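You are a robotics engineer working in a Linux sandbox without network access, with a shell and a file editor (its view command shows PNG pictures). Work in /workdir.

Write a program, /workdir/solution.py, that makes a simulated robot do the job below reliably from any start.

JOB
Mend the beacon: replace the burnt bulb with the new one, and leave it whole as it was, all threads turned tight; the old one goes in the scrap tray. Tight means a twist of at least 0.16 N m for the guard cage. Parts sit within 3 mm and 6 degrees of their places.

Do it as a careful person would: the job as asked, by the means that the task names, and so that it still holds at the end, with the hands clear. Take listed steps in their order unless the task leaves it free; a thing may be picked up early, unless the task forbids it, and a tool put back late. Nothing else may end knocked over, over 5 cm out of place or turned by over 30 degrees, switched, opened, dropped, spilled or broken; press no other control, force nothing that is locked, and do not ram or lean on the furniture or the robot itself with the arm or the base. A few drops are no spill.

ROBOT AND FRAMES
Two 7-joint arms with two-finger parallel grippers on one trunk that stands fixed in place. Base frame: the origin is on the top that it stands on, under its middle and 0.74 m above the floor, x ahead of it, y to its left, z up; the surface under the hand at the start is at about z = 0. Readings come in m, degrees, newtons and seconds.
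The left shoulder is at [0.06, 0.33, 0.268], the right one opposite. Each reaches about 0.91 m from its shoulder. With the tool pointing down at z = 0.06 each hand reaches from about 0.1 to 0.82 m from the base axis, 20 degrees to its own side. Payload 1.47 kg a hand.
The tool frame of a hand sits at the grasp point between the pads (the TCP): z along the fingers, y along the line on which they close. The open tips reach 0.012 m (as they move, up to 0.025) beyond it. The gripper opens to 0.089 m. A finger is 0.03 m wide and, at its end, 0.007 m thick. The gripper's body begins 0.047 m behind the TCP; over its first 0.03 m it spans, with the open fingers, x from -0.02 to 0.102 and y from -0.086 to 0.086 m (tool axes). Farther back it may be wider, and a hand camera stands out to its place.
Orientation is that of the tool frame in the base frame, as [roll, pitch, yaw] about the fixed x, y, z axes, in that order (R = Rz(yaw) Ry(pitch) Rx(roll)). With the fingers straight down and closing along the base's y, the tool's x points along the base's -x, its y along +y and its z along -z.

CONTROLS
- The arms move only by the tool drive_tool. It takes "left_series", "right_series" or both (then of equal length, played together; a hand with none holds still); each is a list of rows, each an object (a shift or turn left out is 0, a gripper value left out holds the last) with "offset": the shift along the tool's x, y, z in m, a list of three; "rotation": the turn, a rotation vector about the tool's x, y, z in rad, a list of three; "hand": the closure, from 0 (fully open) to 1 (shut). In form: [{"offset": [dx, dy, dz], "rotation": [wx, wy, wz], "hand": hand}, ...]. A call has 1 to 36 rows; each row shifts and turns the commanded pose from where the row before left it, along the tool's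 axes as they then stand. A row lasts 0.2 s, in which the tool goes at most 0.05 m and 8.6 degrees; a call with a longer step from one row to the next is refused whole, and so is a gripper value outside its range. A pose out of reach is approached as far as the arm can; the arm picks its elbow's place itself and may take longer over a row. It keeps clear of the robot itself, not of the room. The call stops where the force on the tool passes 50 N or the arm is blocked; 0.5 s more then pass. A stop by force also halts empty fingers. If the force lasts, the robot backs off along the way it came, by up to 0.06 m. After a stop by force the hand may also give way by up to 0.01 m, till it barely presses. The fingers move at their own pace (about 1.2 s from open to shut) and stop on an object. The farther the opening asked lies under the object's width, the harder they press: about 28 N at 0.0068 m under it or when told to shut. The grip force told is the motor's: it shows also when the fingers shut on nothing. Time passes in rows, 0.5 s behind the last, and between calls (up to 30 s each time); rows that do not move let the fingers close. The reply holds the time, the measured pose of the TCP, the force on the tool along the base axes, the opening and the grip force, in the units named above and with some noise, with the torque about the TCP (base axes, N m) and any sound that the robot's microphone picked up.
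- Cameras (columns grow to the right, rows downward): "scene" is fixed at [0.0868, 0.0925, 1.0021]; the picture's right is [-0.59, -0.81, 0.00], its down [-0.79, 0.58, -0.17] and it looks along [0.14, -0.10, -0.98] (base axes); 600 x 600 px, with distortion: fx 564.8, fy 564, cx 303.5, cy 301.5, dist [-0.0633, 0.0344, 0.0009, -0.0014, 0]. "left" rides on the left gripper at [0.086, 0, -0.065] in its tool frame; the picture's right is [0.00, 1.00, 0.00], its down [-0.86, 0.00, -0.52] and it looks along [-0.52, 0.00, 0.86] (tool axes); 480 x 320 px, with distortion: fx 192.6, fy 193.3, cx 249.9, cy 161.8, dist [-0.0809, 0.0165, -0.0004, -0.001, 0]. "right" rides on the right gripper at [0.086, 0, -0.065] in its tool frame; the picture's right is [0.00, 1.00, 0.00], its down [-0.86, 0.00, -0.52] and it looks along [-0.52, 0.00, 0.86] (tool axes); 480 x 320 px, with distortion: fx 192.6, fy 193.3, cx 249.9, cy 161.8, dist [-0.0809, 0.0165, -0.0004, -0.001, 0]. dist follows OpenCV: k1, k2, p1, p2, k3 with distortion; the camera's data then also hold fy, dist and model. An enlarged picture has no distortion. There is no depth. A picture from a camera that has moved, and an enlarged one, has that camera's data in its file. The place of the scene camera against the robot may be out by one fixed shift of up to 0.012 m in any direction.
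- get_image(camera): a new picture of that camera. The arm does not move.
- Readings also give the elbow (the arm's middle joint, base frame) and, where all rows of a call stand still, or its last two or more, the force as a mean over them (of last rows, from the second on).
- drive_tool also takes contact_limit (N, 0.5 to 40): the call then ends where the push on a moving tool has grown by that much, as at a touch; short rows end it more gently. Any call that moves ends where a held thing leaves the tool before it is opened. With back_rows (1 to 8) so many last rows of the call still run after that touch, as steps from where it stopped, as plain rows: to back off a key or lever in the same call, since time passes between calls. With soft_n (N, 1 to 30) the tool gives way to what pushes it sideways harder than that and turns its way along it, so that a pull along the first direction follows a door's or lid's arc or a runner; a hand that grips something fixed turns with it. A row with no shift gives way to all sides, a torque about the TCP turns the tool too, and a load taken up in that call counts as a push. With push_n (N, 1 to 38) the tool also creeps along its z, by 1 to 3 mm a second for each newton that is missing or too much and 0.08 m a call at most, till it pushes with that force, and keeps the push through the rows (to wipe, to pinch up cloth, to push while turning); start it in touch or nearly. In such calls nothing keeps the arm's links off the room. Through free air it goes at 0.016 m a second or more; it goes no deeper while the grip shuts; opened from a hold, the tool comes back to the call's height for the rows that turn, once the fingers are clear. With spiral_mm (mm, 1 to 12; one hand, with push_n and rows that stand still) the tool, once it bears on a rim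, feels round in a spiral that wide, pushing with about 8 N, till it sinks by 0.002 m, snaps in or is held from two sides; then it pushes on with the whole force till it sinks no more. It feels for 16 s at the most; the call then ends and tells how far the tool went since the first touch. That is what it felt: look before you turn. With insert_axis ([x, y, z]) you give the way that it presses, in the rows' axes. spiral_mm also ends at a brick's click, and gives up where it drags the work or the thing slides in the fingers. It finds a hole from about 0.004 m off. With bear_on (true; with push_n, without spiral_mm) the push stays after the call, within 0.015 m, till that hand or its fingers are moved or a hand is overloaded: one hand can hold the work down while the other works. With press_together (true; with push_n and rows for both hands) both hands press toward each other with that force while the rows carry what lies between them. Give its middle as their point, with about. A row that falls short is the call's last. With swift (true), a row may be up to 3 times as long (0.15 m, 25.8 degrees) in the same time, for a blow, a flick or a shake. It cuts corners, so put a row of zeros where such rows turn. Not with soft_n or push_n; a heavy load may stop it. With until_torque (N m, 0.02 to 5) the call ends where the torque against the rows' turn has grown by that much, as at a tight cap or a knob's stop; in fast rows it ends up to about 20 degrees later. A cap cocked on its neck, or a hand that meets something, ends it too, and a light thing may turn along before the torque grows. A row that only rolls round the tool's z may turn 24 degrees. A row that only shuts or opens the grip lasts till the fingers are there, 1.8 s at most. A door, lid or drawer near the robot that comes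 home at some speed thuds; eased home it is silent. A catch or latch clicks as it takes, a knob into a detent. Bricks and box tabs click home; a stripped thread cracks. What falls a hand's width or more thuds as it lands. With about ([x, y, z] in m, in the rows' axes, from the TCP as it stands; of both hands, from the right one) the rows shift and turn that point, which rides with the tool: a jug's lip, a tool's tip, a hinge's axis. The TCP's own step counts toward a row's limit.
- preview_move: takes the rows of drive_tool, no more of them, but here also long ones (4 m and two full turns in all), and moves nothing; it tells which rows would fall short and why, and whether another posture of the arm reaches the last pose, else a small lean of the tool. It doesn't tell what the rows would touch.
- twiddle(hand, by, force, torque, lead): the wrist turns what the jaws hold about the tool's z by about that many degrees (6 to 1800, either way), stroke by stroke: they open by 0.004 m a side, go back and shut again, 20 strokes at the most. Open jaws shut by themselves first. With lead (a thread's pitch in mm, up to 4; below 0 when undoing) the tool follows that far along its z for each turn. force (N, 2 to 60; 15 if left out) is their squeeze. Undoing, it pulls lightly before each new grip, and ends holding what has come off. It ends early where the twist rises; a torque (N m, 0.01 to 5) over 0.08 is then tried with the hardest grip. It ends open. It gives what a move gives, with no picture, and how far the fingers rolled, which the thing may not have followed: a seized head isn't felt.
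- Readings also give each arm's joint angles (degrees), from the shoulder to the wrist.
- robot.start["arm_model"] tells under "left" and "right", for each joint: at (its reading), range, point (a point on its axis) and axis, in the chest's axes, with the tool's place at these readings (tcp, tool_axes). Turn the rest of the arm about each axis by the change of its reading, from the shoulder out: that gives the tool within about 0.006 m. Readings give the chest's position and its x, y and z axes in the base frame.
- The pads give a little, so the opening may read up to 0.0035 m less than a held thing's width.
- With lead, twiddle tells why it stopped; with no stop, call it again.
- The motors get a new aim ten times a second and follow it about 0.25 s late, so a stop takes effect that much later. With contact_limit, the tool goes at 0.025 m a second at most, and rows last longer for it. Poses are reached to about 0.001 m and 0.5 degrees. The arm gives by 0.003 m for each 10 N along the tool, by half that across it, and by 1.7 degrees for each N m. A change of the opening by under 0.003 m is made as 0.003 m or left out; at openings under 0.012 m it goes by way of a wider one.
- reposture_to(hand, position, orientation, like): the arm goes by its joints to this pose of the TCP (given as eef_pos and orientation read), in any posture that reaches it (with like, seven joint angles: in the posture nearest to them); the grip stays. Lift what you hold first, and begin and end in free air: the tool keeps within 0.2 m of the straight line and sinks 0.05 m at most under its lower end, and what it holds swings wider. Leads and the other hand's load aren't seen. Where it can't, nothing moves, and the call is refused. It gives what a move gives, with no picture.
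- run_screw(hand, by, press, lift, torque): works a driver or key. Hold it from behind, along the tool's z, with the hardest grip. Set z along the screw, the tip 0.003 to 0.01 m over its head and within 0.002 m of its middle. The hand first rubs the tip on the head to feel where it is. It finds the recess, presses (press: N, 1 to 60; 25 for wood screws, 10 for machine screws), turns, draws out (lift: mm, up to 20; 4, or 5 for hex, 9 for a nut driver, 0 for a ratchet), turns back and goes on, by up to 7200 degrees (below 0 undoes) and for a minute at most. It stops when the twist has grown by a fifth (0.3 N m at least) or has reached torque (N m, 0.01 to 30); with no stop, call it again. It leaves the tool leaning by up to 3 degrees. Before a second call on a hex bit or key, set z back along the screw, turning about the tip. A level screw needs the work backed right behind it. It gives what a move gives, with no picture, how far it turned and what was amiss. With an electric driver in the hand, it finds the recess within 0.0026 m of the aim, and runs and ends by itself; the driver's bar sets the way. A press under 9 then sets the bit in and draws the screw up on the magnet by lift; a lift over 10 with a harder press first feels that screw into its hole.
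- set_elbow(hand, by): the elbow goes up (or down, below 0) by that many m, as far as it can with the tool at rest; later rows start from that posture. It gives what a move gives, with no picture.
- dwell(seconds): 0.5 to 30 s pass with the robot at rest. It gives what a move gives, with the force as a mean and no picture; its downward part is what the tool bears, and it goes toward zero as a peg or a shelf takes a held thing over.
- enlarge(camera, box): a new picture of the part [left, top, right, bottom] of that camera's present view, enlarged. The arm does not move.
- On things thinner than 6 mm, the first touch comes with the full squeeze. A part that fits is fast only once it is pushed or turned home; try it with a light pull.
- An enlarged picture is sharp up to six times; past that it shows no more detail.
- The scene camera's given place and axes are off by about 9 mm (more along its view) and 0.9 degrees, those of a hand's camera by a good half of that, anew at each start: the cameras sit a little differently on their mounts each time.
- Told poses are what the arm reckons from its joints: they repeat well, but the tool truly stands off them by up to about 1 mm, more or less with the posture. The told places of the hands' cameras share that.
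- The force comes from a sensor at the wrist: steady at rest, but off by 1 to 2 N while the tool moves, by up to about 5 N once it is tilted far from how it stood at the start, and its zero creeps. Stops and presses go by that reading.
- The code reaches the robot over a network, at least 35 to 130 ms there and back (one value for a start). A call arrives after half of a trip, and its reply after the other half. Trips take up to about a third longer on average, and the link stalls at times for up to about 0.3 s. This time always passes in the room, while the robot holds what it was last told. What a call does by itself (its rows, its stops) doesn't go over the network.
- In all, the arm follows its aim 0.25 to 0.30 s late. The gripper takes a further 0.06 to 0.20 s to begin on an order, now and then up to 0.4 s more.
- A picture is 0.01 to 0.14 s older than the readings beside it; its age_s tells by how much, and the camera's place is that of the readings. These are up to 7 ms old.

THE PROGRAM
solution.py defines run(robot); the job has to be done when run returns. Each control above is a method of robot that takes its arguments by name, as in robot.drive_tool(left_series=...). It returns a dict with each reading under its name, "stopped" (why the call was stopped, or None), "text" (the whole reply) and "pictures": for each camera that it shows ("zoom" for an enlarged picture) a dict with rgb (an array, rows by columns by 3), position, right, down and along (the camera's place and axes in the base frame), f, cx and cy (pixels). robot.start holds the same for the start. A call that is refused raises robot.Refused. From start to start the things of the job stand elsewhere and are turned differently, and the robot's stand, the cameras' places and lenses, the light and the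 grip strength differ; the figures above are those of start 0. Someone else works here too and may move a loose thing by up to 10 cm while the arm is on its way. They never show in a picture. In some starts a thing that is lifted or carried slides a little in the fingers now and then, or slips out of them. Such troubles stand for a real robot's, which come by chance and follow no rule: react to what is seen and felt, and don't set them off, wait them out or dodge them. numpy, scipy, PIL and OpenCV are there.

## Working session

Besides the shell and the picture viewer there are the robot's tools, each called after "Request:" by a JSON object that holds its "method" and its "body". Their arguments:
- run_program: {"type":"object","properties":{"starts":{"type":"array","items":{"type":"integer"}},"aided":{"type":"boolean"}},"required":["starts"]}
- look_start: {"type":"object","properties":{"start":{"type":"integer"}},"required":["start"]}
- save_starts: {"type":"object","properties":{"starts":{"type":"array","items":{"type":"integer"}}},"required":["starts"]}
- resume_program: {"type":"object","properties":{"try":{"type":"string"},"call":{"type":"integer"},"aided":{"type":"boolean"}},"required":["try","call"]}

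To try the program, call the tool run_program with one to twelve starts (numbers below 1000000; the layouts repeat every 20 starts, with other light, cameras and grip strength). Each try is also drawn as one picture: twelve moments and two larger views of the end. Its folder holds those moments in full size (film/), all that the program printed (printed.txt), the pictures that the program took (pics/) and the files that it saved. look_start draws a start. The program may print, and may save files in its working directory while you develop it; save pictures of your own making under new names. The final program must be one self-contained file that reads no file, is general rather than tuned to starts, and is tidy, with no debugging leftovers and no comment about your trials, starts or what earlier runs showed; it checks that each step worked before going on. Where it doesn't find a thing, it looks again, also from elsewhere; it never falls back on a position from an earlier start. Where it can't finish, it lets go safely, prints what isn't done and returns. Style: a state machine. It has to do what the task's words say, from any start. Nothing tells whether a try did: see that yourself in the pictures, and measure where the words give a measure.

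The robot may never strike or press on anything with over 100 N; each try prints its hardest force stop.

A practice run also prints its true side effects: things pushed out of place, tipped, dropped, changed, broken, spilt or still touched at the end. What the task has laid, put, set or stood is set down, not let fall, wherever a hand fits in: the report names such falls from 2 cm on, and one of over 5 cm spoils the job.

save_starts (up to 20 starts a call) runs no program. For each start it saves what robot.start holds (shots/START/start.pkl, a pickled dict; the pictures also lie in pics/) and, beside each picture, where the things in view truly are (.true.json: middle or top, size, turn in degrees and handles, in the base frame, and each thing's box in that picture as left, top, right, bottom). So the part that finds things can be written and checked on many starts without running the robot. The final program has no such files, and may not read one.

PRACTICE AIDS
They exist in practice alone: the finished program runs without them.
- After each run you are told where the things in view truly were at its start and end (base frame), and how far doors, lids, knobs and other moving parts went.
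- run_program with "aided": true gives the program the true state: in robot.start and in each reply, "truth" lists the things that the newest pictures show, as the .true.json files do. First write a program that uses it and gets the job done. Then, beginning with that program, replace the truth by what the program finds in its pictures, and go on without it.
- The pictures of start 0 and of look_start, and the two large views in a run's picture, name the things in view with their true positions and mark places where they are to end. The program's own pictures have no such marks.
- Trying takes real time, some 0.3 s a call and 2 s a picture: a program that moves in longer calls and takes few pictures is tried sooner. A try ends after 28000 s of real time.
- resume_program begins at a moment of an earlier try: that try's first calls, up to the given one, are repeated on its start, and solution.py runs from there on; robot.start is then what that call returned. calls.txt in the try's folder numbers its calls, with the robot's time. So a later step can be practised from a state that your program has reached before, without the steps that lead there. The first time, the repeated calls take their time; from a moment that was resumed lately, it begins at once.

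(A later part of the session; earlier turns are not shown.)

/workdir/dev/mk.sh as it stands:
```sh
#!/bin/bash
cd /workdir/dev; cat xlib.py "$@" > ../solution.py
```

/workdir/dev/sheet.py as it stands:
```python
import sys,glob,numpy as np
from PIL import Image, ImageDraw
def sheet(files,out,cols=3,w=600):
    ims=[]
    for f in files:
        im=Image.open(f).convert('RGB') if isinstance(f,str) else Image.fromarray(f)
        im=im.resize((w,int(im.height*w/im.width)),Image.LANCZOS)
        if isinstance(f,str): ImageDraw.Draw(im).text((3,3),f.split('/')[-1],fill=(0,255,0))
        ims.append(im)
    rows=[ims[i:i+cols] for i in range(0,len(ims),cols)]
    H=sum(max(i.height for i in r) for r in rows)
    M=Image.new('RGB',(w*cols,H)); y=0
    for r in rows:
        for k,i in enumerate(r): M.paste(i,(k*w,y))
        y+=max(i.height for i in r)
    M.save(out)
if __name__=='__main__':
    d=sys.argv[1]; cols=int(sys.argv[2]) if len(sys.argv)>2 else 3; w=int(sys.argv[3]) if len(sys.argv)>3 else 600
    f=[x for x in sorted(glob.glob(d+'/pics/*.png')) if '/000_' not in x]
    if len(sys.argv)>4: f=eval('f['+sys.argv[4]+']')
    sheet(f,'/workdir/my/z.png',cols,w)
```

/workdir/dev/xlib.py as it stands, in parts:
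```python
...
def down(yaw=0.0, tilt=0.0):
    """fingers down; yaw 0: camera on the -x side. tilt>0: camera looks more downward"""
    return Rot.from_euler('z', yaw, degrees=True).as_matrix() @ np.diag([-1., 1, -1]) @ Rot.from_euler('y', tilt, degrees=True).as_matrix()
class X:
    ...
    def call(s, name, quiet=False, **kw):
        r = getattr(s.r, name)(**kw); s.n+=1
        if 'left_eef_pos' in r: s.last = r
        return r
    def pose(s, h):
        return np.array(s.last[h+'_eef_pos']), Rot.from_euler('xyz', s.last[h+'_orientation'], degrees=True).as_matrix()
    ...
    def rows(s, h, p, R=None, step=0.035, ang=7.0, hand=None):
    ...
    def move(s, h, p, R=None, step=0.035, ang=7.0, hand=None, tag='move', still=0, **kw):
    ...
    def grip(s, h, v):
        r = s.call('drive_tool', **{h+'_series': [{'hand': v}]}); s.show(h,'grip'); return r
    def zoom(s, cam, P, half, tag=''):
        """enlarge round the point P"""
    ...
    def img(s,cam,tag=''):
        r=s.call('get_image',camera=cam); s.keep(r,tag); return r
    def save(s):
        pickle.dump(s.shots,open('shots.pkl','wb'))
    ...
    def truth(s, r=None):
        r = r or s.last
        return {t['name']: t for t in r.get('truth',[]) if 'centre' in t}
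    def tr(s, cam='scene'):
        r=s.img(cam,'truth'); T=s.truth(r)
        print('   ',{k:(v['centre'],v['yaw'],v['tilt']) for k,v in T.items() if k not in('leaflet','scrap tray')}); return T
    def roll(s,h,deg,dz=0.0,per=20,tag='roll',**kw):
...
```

```bash
cd /workdir && d=$(ls -d runs/* | tail -1); echo $d; head -c 2600 $d/printed.txt; python3 dev/sheet.py $d 3 600 -10:-1
```

```text
runs/009_start0
[1] move[0.29 0.05 0.15] t=249.8 p=[0.29, 0.0505, 0.1499] o=[179.9, 0.3, 179.8] F=[0.3, 0.1, 0.8] T=[0.0, 0.03, 0.0] w=0.0621 g=0.1 j7=-129.6 stop= []
[2] move[0.29  0.05  0.099] t=252.4 p=[0.2903, 0.0502, 0.0982] o=[179.8, 0.2, 179.8] F=[0.2, 0.1, 0.7] T=[-0.02, 0.01, 0.01] w=0.0621 g=0.1 j7=-129.4 stop= []
[3] grip t=254.3 p=[0.2903, 0.0502, 0.0984] o=[179.9, 0.2, 179.8] F=[0.1, 0.4, 1.3] T=[-0.06, 0.05, 0.01] w=0.0407 g=27.2 j7=-129.5 stop= []
[5] move[0.29  0.05  0.165] t=257.8 p=[0.2906, 0.0499, 0.1642] o=[179.7, 0.0, 179.8] F=[0.2, 0.2, 0.2] T=[-0.02, 0.03, 0.01] w=0.0405 g=26.4 j7=-129.9 stop= []
[7] move[0.42  0.17  0.165] t=259.7 p=[0.4209, 0.1703, 0.1639] o=[-180.0, -0.3, 179.8] F=[0.1, 0.2, 0.3] T=[-0.03, 0.01, 0.01] w=0.0405 g=26.1 j7=-154.2 stop= []
[8] move[0.42 0.17 0.05] t=261.1 p=[0.4213, 0.1705, 0.0496] o=[-180.0, -0.2, 179.7] F=[0.3, -0.2, 0.4] T=[0.03, 0.03, 0.01] w=0.0405 g=25.7 j7=-158.6 stop= []
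[9] move[0.42 0.17 0.03] t=263.5 p=[0.4207, 0.1696, 0.0358] o=[-180.0, -0.3, 179.7] F=[0.0, 0.3, 0.7] T=[-0.01, 0.02, 0.0] w=0.0405 g=25.4 j7=-159.4 stop=stopped in row 10 (left hand): the force on the tool changed by as much as was asked; the  []
[10] grip t=264.7 p=[0.4207, 0.1696, 0.0358] o=[-180.0, -0.3, 179.7] F=[0.3, 0.1, 0.6] T=[0.0, 0.03, 0.0] w=0.0623 g=0.1 j7=-159.4 stop= []
[11] move[0.42 0.17 0.1 ] t=265.7 p=[0.4207, 0.1702, 0.1004] o=[-179.9, -0.1, 179.8] F=[0.4, 0.1, 0.5] T=[-0.01, 0.03, 0.01] w=0.0623 g=0.1 j7=-155.9 stop= []
[13] move[0.42 0.17 0.17] t=266.8 p=[0.4205, 0.1693, 0.1703] o=[-180.0, -0.1, 179.7] F=[0.3, 0.1, 0.7] T=[-0.01, 0.04, 0.0] w=0.0623 g=0.1 j7=-154.2 stop= []
[14] move[0.29 0.05 0.17] t=268.6 p=[0.2897, 0.0498, 0.1697] o=[179.9, -0.1, 179.7] F=[0.2, 0.1, 0.6] T=[-0.01, 0.03, 0.0] w=0.0444 g=0.1 j7=-130.7 stop= []
[16] move[0.29  0.05  0.112] t=271.6 p=[0.2904, 0.0495, 0.1117] o=[180.0, -0.2, 179.7] F=[0.2, 0.2, 0.7] T=[-0.03, 0.03, 0.01] w=0.0444 g=0.1 j7=-130.7 stop= []
[17] grip t=273.5 p=[0.2903, 0.0495, 0.1118] o=[180.0, -0.2, 179.7] F=[-0.1, 0.4, 0.8] T=[-0.05, -0.01, 0.01] w=0.0216 g=27.0 j7=-130.6 stop= []
[18] move[0.29 0.05 0.15] t=277.9 p=[0.2903, 0.0502, 0.1496] o=[180.0, -0.2, 179.7] F=[0.2, 0.2, 0.0] T=[-0.03, 0.02, 0.0] w=0.0216 g=26.9 j7=-130.9 stop= []
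[19] move[0.29 0.05 0.18] t=279.7 p=[0.2903, 0.05, 0.1803] o=[180.0, -0.2, 179.7] F=[0.0, 0.3, 0.2] T=[-0.04, 0.0, 0.0] w=0.0216 g=27.7 j7=-131.0 stop= []
    {'bulb': ([0.176, 0.198, 0.029], 89.0, 0), 'holding collar': ([0.42, 0.17, 0.013], -80.0, 0), 'beacon dome': ([0.39, 0.269, 0.037], -90.0, 0), 'guard cage': ([0.3, 0.331, 0.048], 94.0
```

View /workdir/my/z.png

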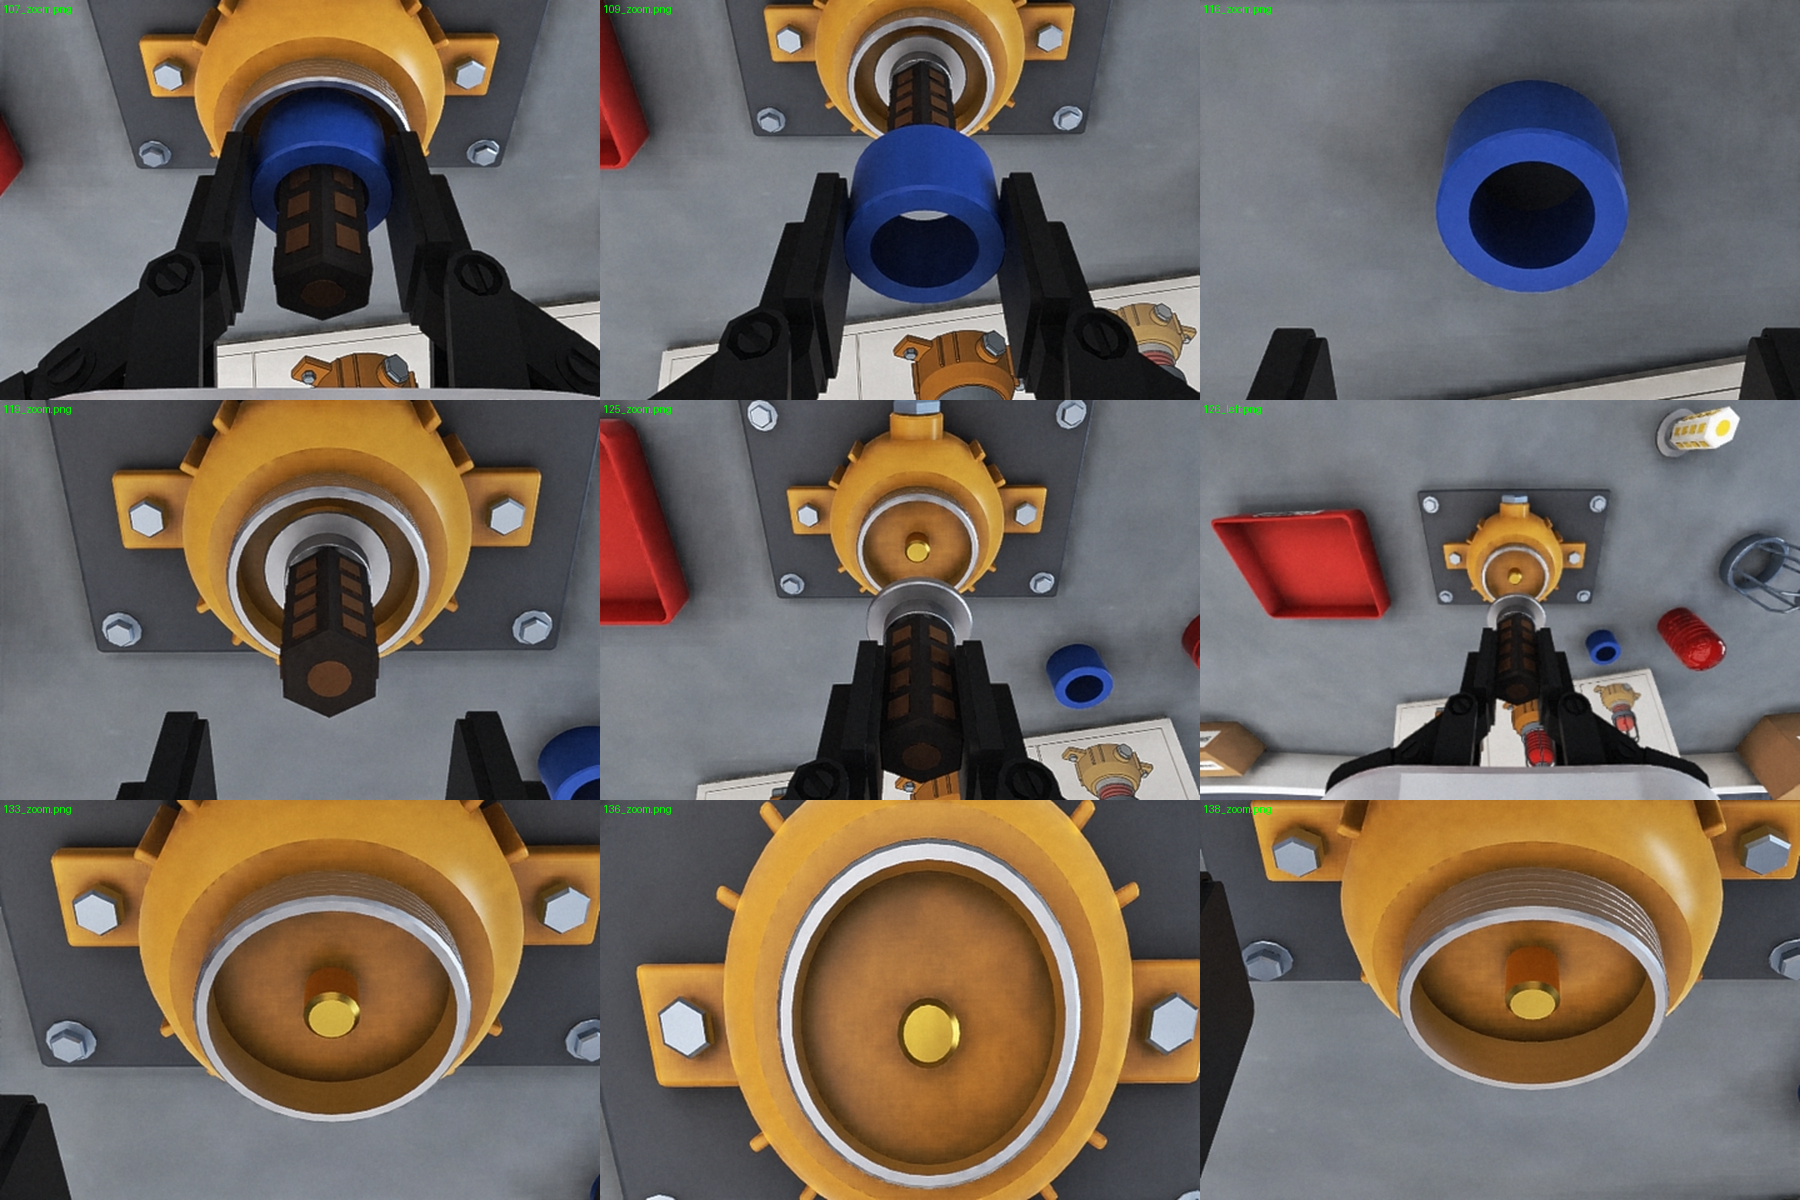

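```bash
cd /workdir/dev && cat > e7.py <<'EOF'
def run(robot):
    x=X(robot); h='left'
    x.cmd[h]=(np.array([0.24,0.05,0.11]),Rot.from_euler('xyz',[180,-0.1,179.7],degrees=True).as_matrix())
    c=np.array([0.29,0.05])
    show=x.show; x.show=lambda *a:None
    def probe(name,zup,zlo,offs,R):
        for o in offs:
            q=c+np.array(o)/1000
            x.move(h,[*q,zup],R,step=0.01); r=x.move(h,[*q,zlo],R,step=0.002,contact_limit=4)
            print(name,o,r['left_eef_pos'],r['left_wrist_force'],r['left_wrist_torque'],bool(r['stopped']))
            x.move(h,[*q,zup],R,step=0.01)
    x.move(h,[0.24,0.05,0.2],down(0))
    b=np.array([0.176,0.198])
    for yaw in (59,119):
      r=x.call('preview_move',left_series=x.rows(h,np.array([*b,0.15]),down(yaw))); print(r['text'][-300:])
    x.move(h,[*b,0.15],down(119),hand=0.5); show(h); print(x.last['left_joint angles'])
    x.move(h,[*b,0.054],down(119),step=0.01,contact_limit=5); show(h); print(x.last['left_joint angles'])
    x.grip(h,0.85); show(h)
    x.move(h,[*b,0.16],down(119)); show(h)
    x.move(h,[*c,0.16],down(0)); show(h)
    x.tr(h); x.zoom(h,[*c,0.11],0.05,'bulb held')
    probe('bulb',0.130,0.106,[(0,0),(1,0),(2,0),(3,0),(0,1),(0,2),(0,3),(-2,0),(0,0)],down(0))
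    x.tr(h)
    x.move(h,[*c,0.13]);x.move(h,[*c,0.106],step=0.002,contact_limit=4); x.grip(h,0.5)
    x.move(h,[*c,0.18]); x.tr(h)
    pk=np.array([0.42,0.17])
    x.move(h,[*pk,0.18],hand=0.3); x.move(h,[*pk,0.037],step=0.02); x.grip(h,0.63)
    x.move(h,[*pk,0.17]); x.move(h,[*c,0.17]); x.tr(h)
    probe('collar',0.157,0.092,[(0,0),(1.5,0),(3,0),(0,1.5),(0,3),(0,0)],down(0))
    x.move(h,[*c,0.092],step=0.003,contact_limit=4); x.grip(h,0.3)
    x.move(h,[*c,0.2]); x.tr(h)
    pk=np.array([0.39,0.269])
    x.move(h,[*pk,0.2],hand=0.2); x.move(h,[*pk,0.064],step=0.02); x.grip(h,0.52)
    x.move(h,[*pk,0.2]); x.move(h,[*c,0.2]); x.tr(h)
    x.move(h,[*c,0.16],step=0.005,contact_limit=4)
    probe('dome',0.156,0.115,[(0,0),(1,0),(2,0),(3,0),(0,1),(0,2),(0,3),(0,0)],down(0))
    x.move(h,[*c,0.115],step=0.003,contact_limit=4); x.grip(h,0.2)
    x.move(h,[*c,0.2]); x.tr(h)
    pk=np.array([0.3,0.331])
    x.move(h,[*pk,0.2],hand=0.4); x.move(h,[*pk,0.109],step=0.02); x.grip(h,0.75)
    x.move(h,[*pk,0.26]); x.move(h,[*c,0.26]); x.tr(h)
    x.move(h,[*c,0.19],step=0.005,contact_limit=4)
    probe('cage',0.187,0.165,[(0,0),(1,0),(2,0),(3,0),(0,1),(0,2),(0,3),(0,0)],down(0))
    x.tr(h)
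    x.save()
EOF
./mk.sh e7.py; tail -1 ../runs/009_start0/calls.txt
```

```text
114 294.8 s get_image
```

Request:
{"method": "resume_program", "body": {"try": "runs/009_start0", "call": 114, "aided": true}}

```text
start 0: the program ran to its end; ended at 506 s after 138 calls; force stops 0; side effects: bn guard is still touched; picture: runs/010_start0/film.png
truly, at the start (base frame, m): bulb middle [0.176, 0.198, 0.029], turned 89.0 degrees; beacon dome middle [0.29, 0.05, 0.095], turned -90.0 degrees; guard cage middle [0.29, 0.05, 0.106], turned -90.0 degrees; scrap tray top [0.3, -0.18, 0.004], turned -90.0 degrees; scrap tray middle [0.3, -0.18, 0.015], turned -90.0 degrees; leaflet middle [0.611, 0.071, 0.133], turned -78.0 degrees
truly, at the end (base frame, m): bulb middle [0.29, 0.05, 0.087], turned -30.0 degrees; holding collar middle [0.291, 0.052, 0.075], turned -95.0 degrees; beacon dome middle [0.291, 0.05, 0.095], turned -90.0 degrees; guard cage middle [0.29, 0.05, 0.124], turned 97.0 degrees; burnt bulb middle [0.299, -0.18, 0.033], turned -90.0 degrees; scrap tray top [0.3, -0.18, 0.004], turned -90.0 degrees; scrap tray middle [0.3, -0.18, 0.015], turned -90.0 degrees; leaflet middle [0.611, 0.071, 0.133], turned -78.0 degrees
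 0.4, 0.8] [-0.06, 0.06, 0.0] True
    {'bulb': ([0.291, 0.05, 0.087], -30.0, 0), 'holding collar': ([0.291, 0.05, 0.075], -97.0, 0), 'beacon dome': ([0.39, 0.269, 0.037], -90.0, 0), 'guard cage': ([0.3, 0.331, 0.048], 94.0, 0), 'burnt bulb': ([0.299, -0.18, 0.033], -90.0, 0)}
    {'bulb': ([0.291, 0.05, 0.087], -30.0, 0), 'holding collar': ([0.291, 0.05, 0.075], -97.0, 0), 'beacon dome': ([0.291, 0.05, 0.173], -90.0, 0), 'guard cage': ([0.3, 0.331, 0.048], 94.0, 0), 'burnt bulb': ([0.299, -0.18, 0.033], -90.0, 0)}
dome (0, 0) [0.2907, 0.0497, 0.1222] [0.1, 0.4, 0.8] [-0.04, -0.01, 0.0] True
dome (1, 0) [0.2907, 0.0498, 0.1332] [0.1, 0.4, -0.2] [-0.05, 0.11, -0.01] True
dome (2, 0) [0.2926, 0.0501, 0.1342] [0.7, 0.8, 0.5] [-0.07, 0.06, 0.0] True
dome (3, 0) [0.2933, 0.0501, 0.1342] [0.4, 0.5, 0.7] [-0.02, 0.03, -0.01] True
dome (0, 1) [0.2905, 0.0513, 0.1343] [0.4, 0.7, 0.7] [-0.02, 0.03, -0.01] True
dome (0, 2) [0.2906, 0.0523, 0.1341] [0.5, 0.7, 0.8] [-0.03, 0.07, -0.01] True
dome (0, 3) [0.2907, 0.053, 0.1344] [0.4, 0.8, 0.3] [-0.05, 0.06, -0.01] True
dome (0, 0) [0.2903, 0.0496, 0.1224] [0.6, 0.7, 0.7] [-0.08, 0.1, 0.0] True
    {'bulb': ([0.29, 0.05, 0.087], -30.0, 0), 'holding collar': ([0.291, 0.052, 0.075], -95.0, 0), 'beacon dome': ([0.291, 0.05, 0.095], -90.0, 0), 'guard cage': ([0.3, 0.331, 0.048], 94.0, 0), 'burnt bulb': ([0.299, -0.18, 0.033], -90.0, 0)}
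    {'bulb': ([0.29, 0.05, 0.087], -30.0, 0), 'holding collar': ([0.291, 0.052, 0.075], -95.0, 0), 'beacon dome': ([0.291, 0.05, 0.095], -90.0, 0), 'guard cage': ([0.292, 0.05, 0.198], 94.0, 0), 'burnt bulb': ([0.299, -0.18, 0.033], -90.0, 0)}
cage (0, 0) [0.2904, 0.0503, 0.1795] [0.7, 0.6, -0.8] [-0.09, 0.08, 0.0] True
cage (1, 0) [0.2897, 0.0498, 0.1735] [-2.3, -0.1, -0.7] [-0.17, 0.11, -0.02] True
cage (2, 0) [0.2922, 0.0505, 0.1793] [0.7, 0.8, -0.9] [-0.1, 0.09, 0.0] True
cage (3, 0) [0.2933, 0.05, 0.1785] [0.7, 0.6, -0.6] [-0.09, 0.09, 0.0] True
cage (0, 1) [0.2896, 0.0502, 0.1742] [0.5, -4.3, -2.6] [0.03, 0.12, 0.0] True
cage (0, 2) [0.291, 0.0521, 0.1806] [0.8, 1.1, 1.0] [-0.09, 0.1, -0.01] True
cage (0, 3) [0.2911, 0.053, 0.1807] [0.5, 0.7, 0.8] [-0.07, 0.04, 0.0] True
cage (0, 0) [0.29, 0.0497, 0.1751] [0.7, -0.1, -2.2] [-0.11, 0.05, -0.04] True
    {'bulb': ([0.29, 0.05, 0.087], -30.0, 0), 'holding collar': ([0.291, 0.052, 0.075], -95.0, 0), 'beacon dome': ([0.291, 0.05, 0.095], -90.0, 0), 'guard cage': ([0.29, 0.05, 0.124], 97.0, 0), 'burnt bulb': ([0.299, -0.18, 0.033], -90.0, 0)}
```

```bash
cd /workdir && d=$(ls -d runs/* | tail -1); echo $d; head -c -2000 $d/printed.txt | sed "s/'burnt bulb': ([^)]*)//"
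```

```text
runs/010_start0
every row is in reach
every row is in reach
[4]  t=298.8 p=[0.1758, 0.1982, 0.151] o=[-179.6, -0.1, -60.8] F=[0.4, 0.3, 0.8] T=[-0.04, 0.05, 0.0] w=0.0449 g=0.0 j7=-30.6 stop= []
[28.0, -71.2, 21.8, 174.6, 21.0, 76.0, -30.6]
[5]  t=303.7 p=[0.1759, 0.1981, 0.0557] o=[180.0, 0.0, -60.8] F=[0.2, 0.3, 0.9] T=[-0.03, 0.02, 0.0] w=0.0449 g=0.0 j7=29.6 stop= []
[89.3, -80.8, -69.5, 181.1, -69.7, 80.4, 29.6]
[6]  t=305.7 p=[0.176, 0.1981, 0.0558] o=[180.0, 0.0, -60.8] F=[0.3, 0.4, 1.0] T=[-0.06, 0.02, 0.01] w=0.0216 g=27.4 j7=29.6 stop= []
[7]  t=307.1 p=[0.1753, 0.1981, 0.1621] o=[180.0, 0.0, -60.8] F=[0.4, 0.2, 0.1] T=[-0.03, 0.05, 0.0] w=0.0216 g=27.9 j7=31.9 stop= []
[8]  t=311.1 p=[0.2899, 0.0499, 0.1614] o=[179.8, -0.1, -179.6] F=[0.2, 0.2, 0.4] T=[-0.02, 0.03, 0.0] w=0.0216 g=27.6 j7=-75.1 stop= []
    {'bulb': ([0.29, 0.05, 0.135], -30.0, 0), 'holding collar': ([0.421, 0.17, 0.013], -90.0, 0), 'beacon dome': ([0.39, 0.269, 0.037], -90.0, 0), 'guard cage': ([0.3, 0.331, 0.048], 94.0, 0), }
bulb (0, 0) [0.2903, 0.0503, 0.1138] [0.1, 0.5, 1.1] [-0.07, 0.03, 0.0] True
bulb (1, 0) [0.2908, 0.0499, 0.1138] [-0.2, 0.2, 1.0] [-0.01, 0.02, 0.0] True
bulb (2, 0) [0.2913, 0.0499, 0.1234] [-0.6, 0.5, 0.9] [-0.05, 0.08, 0.0] True
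bulb (3, 0) [0.2937, 0.0498, 0.1247] [0.1, 0.5, 1.2] [-0.01, 0.03, 0.0] True
bulb (0, 1) [0.2903, 0.0503, 0.114] [0.5, -0.4, 1.4] [-0.07, 0.08, 0.0] True
bulb (0, 2) [0.2903, 0.0511, 0.1234] [0.0, -0.3, 0.5] [-0.05, -0.02, 0.0] True
bulb (0, 3) [0.2901, 0.053, 0.1249] [0.1, 0.7, 1.1] [-0.03, 0.03, 0.0] True
bulb (-2, 0) [0.2894, 0.0502, 0.123] [1.0, 0.3, 0.1] [-0.05, -0.04, 0.0] True
bulb (0, 0) [0.2903, 0.0504, 0.114] [0.3, 0.6, 1.2] [-0.06, 0.05, 0.0] True
    {'bulb': ([0.29, 0.05, 0.103], -30.0, 0), 'holding collar': ([0.421, 0.17, 0.013], -90.0, 0), 'beacon dome': ([0.39, 0.269, 0.037], -90.0, 0), 'guard cage': ([0.3, 0.331, 0.048], 94.0, 0), }
    {'bulb': ([0.29, 0.05, 0.087], -30.0, 0), 'holding collar': ([0.421, 0.17, 0.013], -90.0, 0), 'beacon dome': ([0.39, 0.269, 0.037], -90.0, 0), 'guard cage': ([0.3, 0.331, 0.048], 94.0, 0), }
    {'bulb': ([0.29, 0.05, 0.087], -30.0, 0), 'holding collar': ([0.291, 0.05, 0.146], -90.0, 0), 'beacon dome': ([0.39, 0.269, 0.037], -90.0, 0), 'guard cage': ([0.3, 0.331, 0.048], 94.0, 0), }
collar (0, 0) [0.2903, 0.05, 0.0985] [0.5, 0.8, 1.1] [-0.08, 0.09, 0.0] True
collar (1.5, 0) [0.2917, 0.05, 0.1521] [0.6, 0.6, 0.2] [-0.08, 0.06, 0.0] True
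collar (3, 0) [0.2934, 0.0502, 0.152] [0.6, 0.3, 0.6] [-0.02, 0.08, 0.0] True
collar (0, 1.5) [0.2909, 0.0517, 0.1518] [0.2, 0.4, 0.0] [-0.07, 0.04, 0.0] True
collar (0, 3) [0.2907, 0.0528, 0.1524] [0.4, 0.1, 0.3] [-0.05, 0.04, -0.01] True
collar (0, 0) [0.2903, 0.0501, 0.0988] [0.4, 0.4, 0.8] [-0.06, 0.06, 0.0] True
    {'bulb': ([0.291, 0.05, 0.087], -30.0, 0), 'holding collar': ([0.291, 0.05, 0.075], -97.0, 0), 'beacon dome': ([0.39, 0.269, 0.037], -90.0, 0), 'guard cage': ([0.3, 0.331, 0.048], 94.0, 0), }
    {'bulb': ([0.291, 0.05, 0.087], -30.0, 0), 'holding collar': ([0.291, 0.05, 0.075], -97.0, 0), 'beacon dome': ([0.291, 0.05, 0.173], -90.0, 0), 'guard cage': ([0.3, 0.331, 0.048], 94.0, 0), 'burnt bulb': ([0.299, -0.18
```

```bash
cd /workdir/dev && cat > e8.py <<'EOF'
def run(robot):
    x=X(robot); h='left'
    c=np.array([0.29,0.05])
    x.cmd[h]=(np.array([*c,0.187]),Rot.from_euler('xyz',[179.9,0,-179.8],degrees=True).as_matrix())
    def tr():
        T=x.truth(x.img(h)); t=T.get('guard cage'); print('   ',t and (t['centre'],t['yaw'],t['tilt']))
    x.roll(h,-200)
    q=c+[0.002,0.002]
    x.move(h,[*q,0.187]); x.move(h,[*q,0.17],step=0.002,contact_limit=3)
    r=x.call('drive_tool',left_series=[{}]*3,push_n=6,spiral_mm=4); x.show(h,'spiral'); print(r['text'][-400:]); tr()
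    x.cmd[h]=(x.pose(h)[0],x.cmd[h][1])
    for k in range(8):
        r=x.roll(h,240,per=12,push_n=4,until_torque=0.25); tr()
        x.cmd[h]=(np.array([*x.cmd[h][0][:2],x.pose(h)[0][2]]),x.cmd[h][1])
        if r['stopped']: print(r['stopped']); break
        x.grip(h,0.5); x.roll(h,-240); x.grip(h,0.75)
    for k in range(4):
        r=x.roll(h,3,per=1); 
    tr()
EOF
./mk.sh e8.py; tail -1 ../runs/010_start0/calls.txt
```

```text
252 506.1 s get_image
```

Request:
{"method": "resume_program", "body": {"try": "runs/010_start0", "call": 252, "aided": true}}

```text
start 0: the program ran to its end; ended at 566 s after 32 calls; force stops 0; side effects: bn guard is still touched; picture: runs/011_start0/film.png
truly, at the start (base frame, m): bulb middle [0.176, 0.198, 0.029], turned 89.0 degrees; beacon dome middle [0.29, 0.05, 0.095], turned -90.0 degrees; guard cage middle [0.29, 0.05, 0.106], turned -90.0 degrees; scrap tray top [0.3, -0.18, 0.004], turned -90.0 degrees; scrap tray middle [0.3, -0.18, 0.015], turned -90.0 degrees; leaflet middle [0.611, 0.071, 0.133], turned -78.0 degrees
truly, at the end (base frame, m): beacon dome middle [0.291, 0.05, 0.095], turned -90.0 degrees; guard cage middle [0.29, 0.05, 0.106], turned -60.0 degrees; burnt bulb middle [0.299, -0.18, 0.033], turned -90.0 degrees; scrap tray top [0.3, -0.18, 0.004], turned -90.0 degrees; scrap tray middle [0.3, -0.18, 0.015], turned -90.0 degrees; leaflet middle [0.611, 0.071, 0.133], turned -78.0 degrees
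08, 0.1, 0.0] w=0.0439 g=0.1 j7=-151.3 stop= []
[14] roll t=535.5 p=[0.2903, 0.0499, 0.1708] o=[179.8, 0.0, 20.0] F=[0.4, 0.7, 0.7] T=[-0.1, 0.05, 0.0] w=0.0439 g=0.1 j7=74.1 stop= []
[15] grip t=536.9 p=[0.2907, 0.0502, 0.171] o=[179.8, 0.0, 20.1] F=[0.6, 1.1, 1.2] T=[-0.07, 0.1, 0.02] w=0.032 g=24.8 j7=74.2 stop= []
[16] roll t=541.5 p=[0.2898, 0.0503, 0.1696] o=[-179.8, 0.0, 139.4] F=[-3.3, 1.4, 4.8] T=[-0.09, 0.13, 0.03] w=0.032 g=25.6 j7=-156.8 stop= []
    ([0.29, 0.05, 0.108], -63.0, 0)
[18] grip t=543.2 p=[0.2898, 0.0503, 0.1695] o=[-179.8, 0.0, 139.2] F=[0.8, 0.9, 0.5] T=[-0.13, 0.1, -0.01] w=0.0439 g=0.1 j7=-156.9 stop= []
[19] roll t=546.2 p=[0.2908, 0.0504, 0.169] o=[179.6, -0.2, 19.9] F=[0.8, 0.8, 0.4] T=[-0.11, 0.1, -0.01] w=0.0439 g=0.1 j7=71.6 stop= []
[20] grip t=547.8 p=[0.2908, 0.0504, 0.169] o=[179.6, -0.2, 19.9] F=[0.6, 0.7, 0.3] T=[-0.12, 0.07, 0.02] w=0.0315 g=24.9 j7=71.5 stop= []
[21] roll t=552.4 p=[0.2896, 0.0504, 0.1675] o=[-179.7, 0.2, 139.6] F=[-3.4, 1.2, 4.0] T=[-0.01, 0.15, 0.03] w=0.0315 g=24.7 j7=-160.4 stop= []
    ([0.29, 0.05, 0.107], 58.0, 0)
[23] grip t=554.0 p=[0.2895, 0.0504, 0.1674] o=[-179.7, 0.2, 139.5] F=[0.9, 0.7, 0.7] T=[-0.1, 0.11, 0.0] w=0.0449 g=0.1 j7=-160.5 stop= []
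[24] roll t=557.2 p=[0.2904, 0.0501, 0.1665] o=[179.7, -0.2, 19.8] F=[0.9, 0.4, 0.4] T=[-0.05, 0.11, -0.01] w=0.0449 g=0.1 j7=69.9 stop= []
[25] grip t=558.6 p=[0.2904, 0.0502, 0.1665] o=[179.7, -0.2, 19.9] F=[0.3, 1.5, 0.5] T=[-0.08, 0.06, -0.02] w=0.0315 g=25.9 j7=69.9 stop= []
[26] roll t=561.4 p=[0.2899, 0.0501, 0.1657] o=[-180.0, -0.3, -99.4] F=[0.6, 2.8, 0.9] T=[-0.05, 0.06, -0.24] w=0.032 g=25.6 j7=-46.2 stop=stopped in row 12 (left hand): the torque grew by the amount asked; the commanded pose is  []
    ([0.29, 0.05, 0.106], -55.0, 0)
stopped in row 12 (left hand): the torque grew by the amount asked; the commanded pose is now the measured one
[28] roll t=562.7 p=[0.29, 0.0501, 0.1656] o=[-180.0, -0.4, -101.4] F=[1.9, 3.5, 0.9] T=[-0.1, 0.07, 0.28] w=0.032 g=26.1 j7=-48.3 stop= []
[29] roll t=563.9 p=[0.2899, 0.0498, 0.1656] o=[180.0, -0.3, -104.5] F=[2.4, 3.1, 0.9] T=[-0.07, 0.12, 0.28] w=0.032 g=25.8 j7=-51.2 stop= []
[30] roll t=565.1 p=[0.2899, 0.0496, 0.1656] o=[179.9, -0.7, -107.2] F=[0.6, 0.6, 0.0] T=[-0.14, 0.1, 0.23] w=0.032 g=25.4 j7=-54.2 stop= []
[31] roll t=566.3 p=[0.2899, 0.0496, 0.1656] o=[179.9, -0.7, -110.5] F=[0.2, 0.8, 0.3] T=[-0.14, 0.07, 0.22] w=0.0315 g=25.7 j7=-57.4 stop= []
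    ([0.29, 0.05, 0.106], -60.0, 0)
```

```bash
cd /workdir && d=$(ls -d runs/* | tail -1); echo $d; head -c -1900 $d/printed.txt
```

```text
runs/011_start0
[1] roll t=508.9 p=[0.2902, 0.0507, 0.1858] o=[-179.9, 0.1, 19.9] F=[0.6, 0.6, -0.6] T=[-0.09, 0.08, 0.0] w=0.0315 g=24.8 j7=80.4 stop= []
[2] move[0.292 0.052 0.187] t=509.7 p=[0.2922, 0.0519, 0.1858] o=[-179.9, 0.1, 20.0] F=[0.3, 0.4, -0.9] T=[-0.06, 0.02, -0.01] w=0.0315 g=24.9 j7=80.1 stop= []
[3] move[0.292 0.052 0.17 ] t=511.2 p=[0.2928, 0.0524, 0.1807] o=[180.0, 0.1, 20.0] F=[0.5, 0.9, 0.8] T=[-0.12, 0.07, -0.01] w=0.0315 g=24.8 j7=79.8 stop=stopped in row 5 (left hand): the force on the tool changed by as much as was asked; the c []
[4] spiral t=515.1 p=[0.2906, 0.0503, 0.1755] o=[179.7, -0.1, 19.8] F=[0.9, 0.6, 1.2] T=[-0.1, 0.09, -0.01] w=0.0315 g=24.0 j7=80.0 stop=stopped in row 3 (left hand): it sank and bears again, or is held from two sides; the comm ['the left tool went since the first touch: [-0.0022, -0.002, -0.0053]']
156.6]
right_elbow: [-0.082, -0.493, 0.472]
left joints allow a turn about the tool's z of: [290.0, -100.0]
the left tool went since the first touch: [-0.0022, -0.002, -0.0053]
chest position: [0.0, -0.0, 0.268]
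chest axes: [[1.0, 0.0, 0.0], [0.0, 1.0, 0.0], [0.0, 0.0, 1.0]]
stopped in row 3 (left hand): it sank and bears again, or is held from two sides; the commanded pose is now the measured one
    ([0.29, 0.05, 0.112], -62.0, 0)
[6] roll t=519.7 p=[0.2895, 0.0504, 0.174] o=[-179.8, 0.0, 139.6] F=[-3.0, 0.4, 4.8] T=[-0.06, 0.13, 0.02] w=0.0315 g=24.3 j7=-142.6 stop= []
    ([0.29, 0.05, 0.111], 59.0, 0)
[8] grip t=521.8 p=[0.2894, 0.0504, 0.1739] o=[-179.8, 0.0, 139.3] F=[0.8, 0.8, 0.8] T=[-0.12, 0.11, -0.01] w=0.0449 g=0.1 j7=-142.8 stop= []
[9] roll t=524.8 p=[0.2901, 0.0502, 0.1727] o=[179.8, -0.3, 20.0] F=[0.2, 0.8, 0.3] T=[-0.12, 0.03, 0.0] w=0.0449 g=0.0 j7=77.0 stop= []
[10] grip t=526.2 p=[0.2901, 0.05, 0.1729] o=[179.7, -0.2, 20.0] F=[0.7, -0.1, 0.5] T=[-0.09, 0.04, -0.01] w=0.0315 g=26.0 j7=77.0 stop= []
[11] roll t=530.8 p=[0.2896, 0.0502, 0.1716] o=[-179.7, 0.1, 139.6] F=[-3.8, 0.8, 4.6] T=[-0.04, 0.09, 0.03] w=0.0315 g=26.2 j7=-151.2 stop= []
    ([0.29, 0.05, 0.109], 178.0, 0)
[13] grip t=532.5 p=[0.2895, 0.0502, 0.1715] o=[-179.8, 0.1, 139.4] F=[0.8, 0.5, 0.8] T=[-0.08, 0.1, 0.0] w=0.0439 g=0.1 j7=-151.3 stop= []
[14] roll t=535.5 p=[0.2903, 0.0499, 0.1708] o=[179.8, 0.0, 20.0] F=[0.4, 0.7, 0.7] T=[-0.1, 0.05, 0.0] w=0.0439 g=0.1 j7=74.1 stop= []
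[15] grip t=536.9 p=[0.2907, 0.0502, 0.171] o=[179.8, 0.0, 20.1] F=[0.6, 1.1, 1.2] T=[-0.07, 0.1, 0.02] w=0.032 g=24.8 j7=74.2 stop= []
[16] roll t=541.5 p=[0.2898, 0.0503, 0.1696] o=[-179.8, 0.0, 139.4] F=[-3.3, 1.4, 4.8] T=[-0.09, 0.13, 0.03] w=0.032 g=25.6 j7=-156.8 stop= []
    ([0.29, 0.05, 0.108], -63.0, 0)
[18] grip t=543.2 p=[0.2898, 0.0503, 0.1695] o=[-179.8, 0.0, 139.2] F=[0.8, 0.9, 0.5] T=[-0.13, 0.1, 
```

```bash
cd /workdir/dev && cat > e9.py <<'EOF'
def run(robot):
    x=X(robot); h='left'
    c=np.array([0.29,0.05])
    x.show=lambda *a:None
    def tr(tag,look=True):
        r=x.last; s=''
        if look:
            T=x.truth(x.img(h)); t=T.get('guard cage'); s=t and (t['centre'][2],t['yaw'],t['tilt'])
        print(tag,r['left_orientation'][2],r['left_wrist_torque'][2],r['left_wrist_force'],r['left_gripper_width'],r['left_grip_force'],s, [l for l in r['text'].split('\n') if 'sound' in l or 'crack' in l or 'click' in l])
    x.grip(h,1.0)
    x.roll(h,84,per=12,dz=0.0005); tr('')
    for k in range(26):
        x.roll(h,3); tr('+',k%2)
    for k in range(14):
        x.roll(h,-3); tr('-',k%2)
EOF
./mk.sh e9.py; sed -n 276,279p ../runs/011_start0/calls.txt
```

```text
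276 557.2 s drive_tool
277 558.6 s drive_tool
278 561.4 s drive_tool
279 561.5 s get_image
```

Request:
{"method": "resume_program", "body": {"try": "runs/011_start0", "call": 277, "aided": true}}

```text
start 0: the program ran to its end; ended at 595 s after 63 calls; force stops 0; side effects: bn guard is still touched; picture: runs/012_start0/film.png
truly, at the start (base frame, m): bulb middle [0.176, 0.198, 0.029], turned 89.0 degrees; beacon dome middle [0.29, 0.05, 0.095], turned -90.0 degrees; guard cage middle [0.29, 0.05, 0.106], turned -90.0 degrees; scrap tray top [0.3, -0.18, 0.004], turned -90.0 degrees; scrap tray middle [0.3, -0.18, 0.015], turned -90.0 degrees; leaflet middle [0.611, 0.071, 0.133], turned -78.0 degrees
truly, at the end (base frame, m): beacon dome middle [0.291, 0.05, 0.095], turned -90.0 degrees; guard cage middle [0.29, 0.05, 0.106], turned -23.0 degrees; burnt bulb middle [0.299, -0.18, 0.033], turned -90.0 degrees; scrap tray top [0.3, -0.18, 0.004], turned -90.0 degrees; scrap tray middle [0.3, -0.18, 0.015], turned -90.0 degrees; leaflet middle [0.611, 0.071, 0.133], turned -78.0 degrees
 -64.4 0.01 [-0.8, -1.4, 0.4] 0.0315 25.6 (0.106, -26.0, 0) []
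+ -67.4 0.0 [-0.9, -1.7, 0.6] 0.0315 25.8  []
+ -70.3 0.02 [-1.2, -1.5, 0.3] 0.0315 25.8 (0.106, -32.0, 0) []
+ -73.3 0.03 [-1.7, -2.0, 0.6] 0.0315 25.8  []
+ -76.1 0.05 [-1.5, -2.1, 0.3] 0.0315 25.7 (0.106, -38.0, 0) []
+ -79.0 0.08 [-1.9, -2.4, 0.4] 0.0315 25.1  []
+ -82.1 0.12 [-1.5, -1.8, 0.5] 0.0315 26.0 (0.106, -44.0, 0) []
+ -84.8 0.14 [-1.1, -2.0, 0.4] 0.0315 25.1  []
+ -88.1 0.18 [-1.7, -2.1, 0.7] 0.0315 25.6 (0.106, -50.0, 0) []
+ -90.9 0.22 [-2.3, -2.6, 0.5] 0.0315 25.9  []
+ -93.7 0.26 [-2.5, -2.8, 0.6] 0.0315 25.4 (0.106, -56.0, 0) []
+ -96.7 0.28 [-1.6, -1.4, 0.5] 0.0315 25.7  []
+ -99.8 0.29 [-1.7, -1.8, 0.6] 0.0315 26.1 (0.106, -62.0, 0) []
+ -102.8 0.3 [-2.0, -2.4, 0.5] 0.0315 25.7  []
+ -105.7 0.32 [-1.9, -1.8, 0.6] 0.032 25.3 (0.106, -65.0, 0) []
+ -108.6 0.3 [-2.6, 1.8, 1.7] 0.032 26.5  []
+ -111.9 0.24 [-1.6, -1.6, 0.6] 0.032 26.1 (0.106, -65.0, 0) []
+ -114.8 0.22 [-2.3, 1.9, 1.7] 0.0315 25.6  []
+ -118.0 0.1 [-1.7, -1.3, 0.3] 0.0315 25.3 (0.106, -65.0, 0) []
+ -120.6 0.27 [-2.5, 2.1, 1.8] 0.0313 25.3  []
+ -123.3 0.38 [-0.3, 1.1, 0.6] 0.0315 24.9 (0.106, -65.0, 0) []
+ -126.5 0.37 [-0.4, 1.1, 0.7] 0.0315 25.7  []
+ -129.5 0.33 [0.1, 0.4, 0.4] 0.032 26.2 (0.106, -65.0, 0) []
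+ -132.6 0.3 [0.5, 0.9, 0.4] 0.032 25.9  []
+ -135.4 0.26 [0.5, 0.8, 0.5] 0.032 25.8 (0.106, -65.0, 0) []
+ -138.5 0.21 [0.6, 0.9, 0.7] 0.0315 25.1  []
+ -141.8 0.19 [0.4, 0.6, 0.7] 0.0315 24.5 (0.106, -65.0, 0) []
- -139.9 -0.31 [0.8, 0.6, 0.4] 0.0315 25.2  []
- -136.7 -0.3 [1.0, 1.5, 0.5] 0.0315 24.4 (0.106, -60.0, 0) []
- -133.6 -0.26 [1.2, 1.1, 0.7] 0.0315 24.9  []
- -130.4 -0.22 [0.5, 0.6, 0.7] 0.0315 24.7 (0.106, -54.0, 0) []
- -127.8 -0.2 [0.3, 0.7, 0.6] 0.0315 24.8  []
- -124.5 -0.17 [-1.2, 2.7, 1.9] 0.0315 25.1 (0.106, -48.0, 0) []
- -121.5 -0.13 [0.8, 1.0, 0.5] 0.0315 24.8  []
- -118.5 -0.11 [-2.1, 2.4, 1.9] 0.0315 25.0 (0.106, -42.0, 0) []
- -115.2 -0.07 [-2.2, 2.4, 2.2] 0.0315 24.7  []
- -112.5 -0.05 [-1.3, 2.6, 2.0] 0.0315 25.8 (0.106, -36.0, 0) []
- -109.3 -0.04 [-1.7, 2.9, 1.9] 0.0315 24.9  []
- -106.2 -0.05 [-2.0, 2.6, 2.0] 0.0315 25.5 (0.106, -29.0, 0) []
- -103.2 -0.05 [-2.0, 2.8, 1.8] 0.0315 25.0  []
- -100.2 -0.05 [-1.6, 3.0, 1.9] 0.0315 25.2 (0.106, -23.0, 0) []
```

```bash
cd /workdir && d=$(ls -d runs/* | tail -1); echo $d; head -c -1900 $d/printed.txt
```

```text
runs/012_start0
 -64.4 0.01 [-0.8, -1.4, 0.4] 0.0315 25.6 (0.106, -26.0, 0) []
+ -67.4 0.0 [-0.9, -1.7, 0.6] 0.0315 25.8  []
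+ -70.3 0.02 [-1.2, -1.5, 0.3] 0.0315 25.8 (0.106, -32.0, 0) []
+ -73.3 0.03 [-1.7, -2.0, 0.6] 0.0315 25.8  []
+ -76.1 0.05 [-1.5, -2.1, 0.3] 0.0315 25.7 (0.106, -38.0, 0) []
+ -79.0 0.08 [-1.9, -2.4, 0.4] 0.0315 25.1  []
+ -82.1 0.12 [-1.5, -1.8, 0.5] 0.0315 26.0 (0.
```

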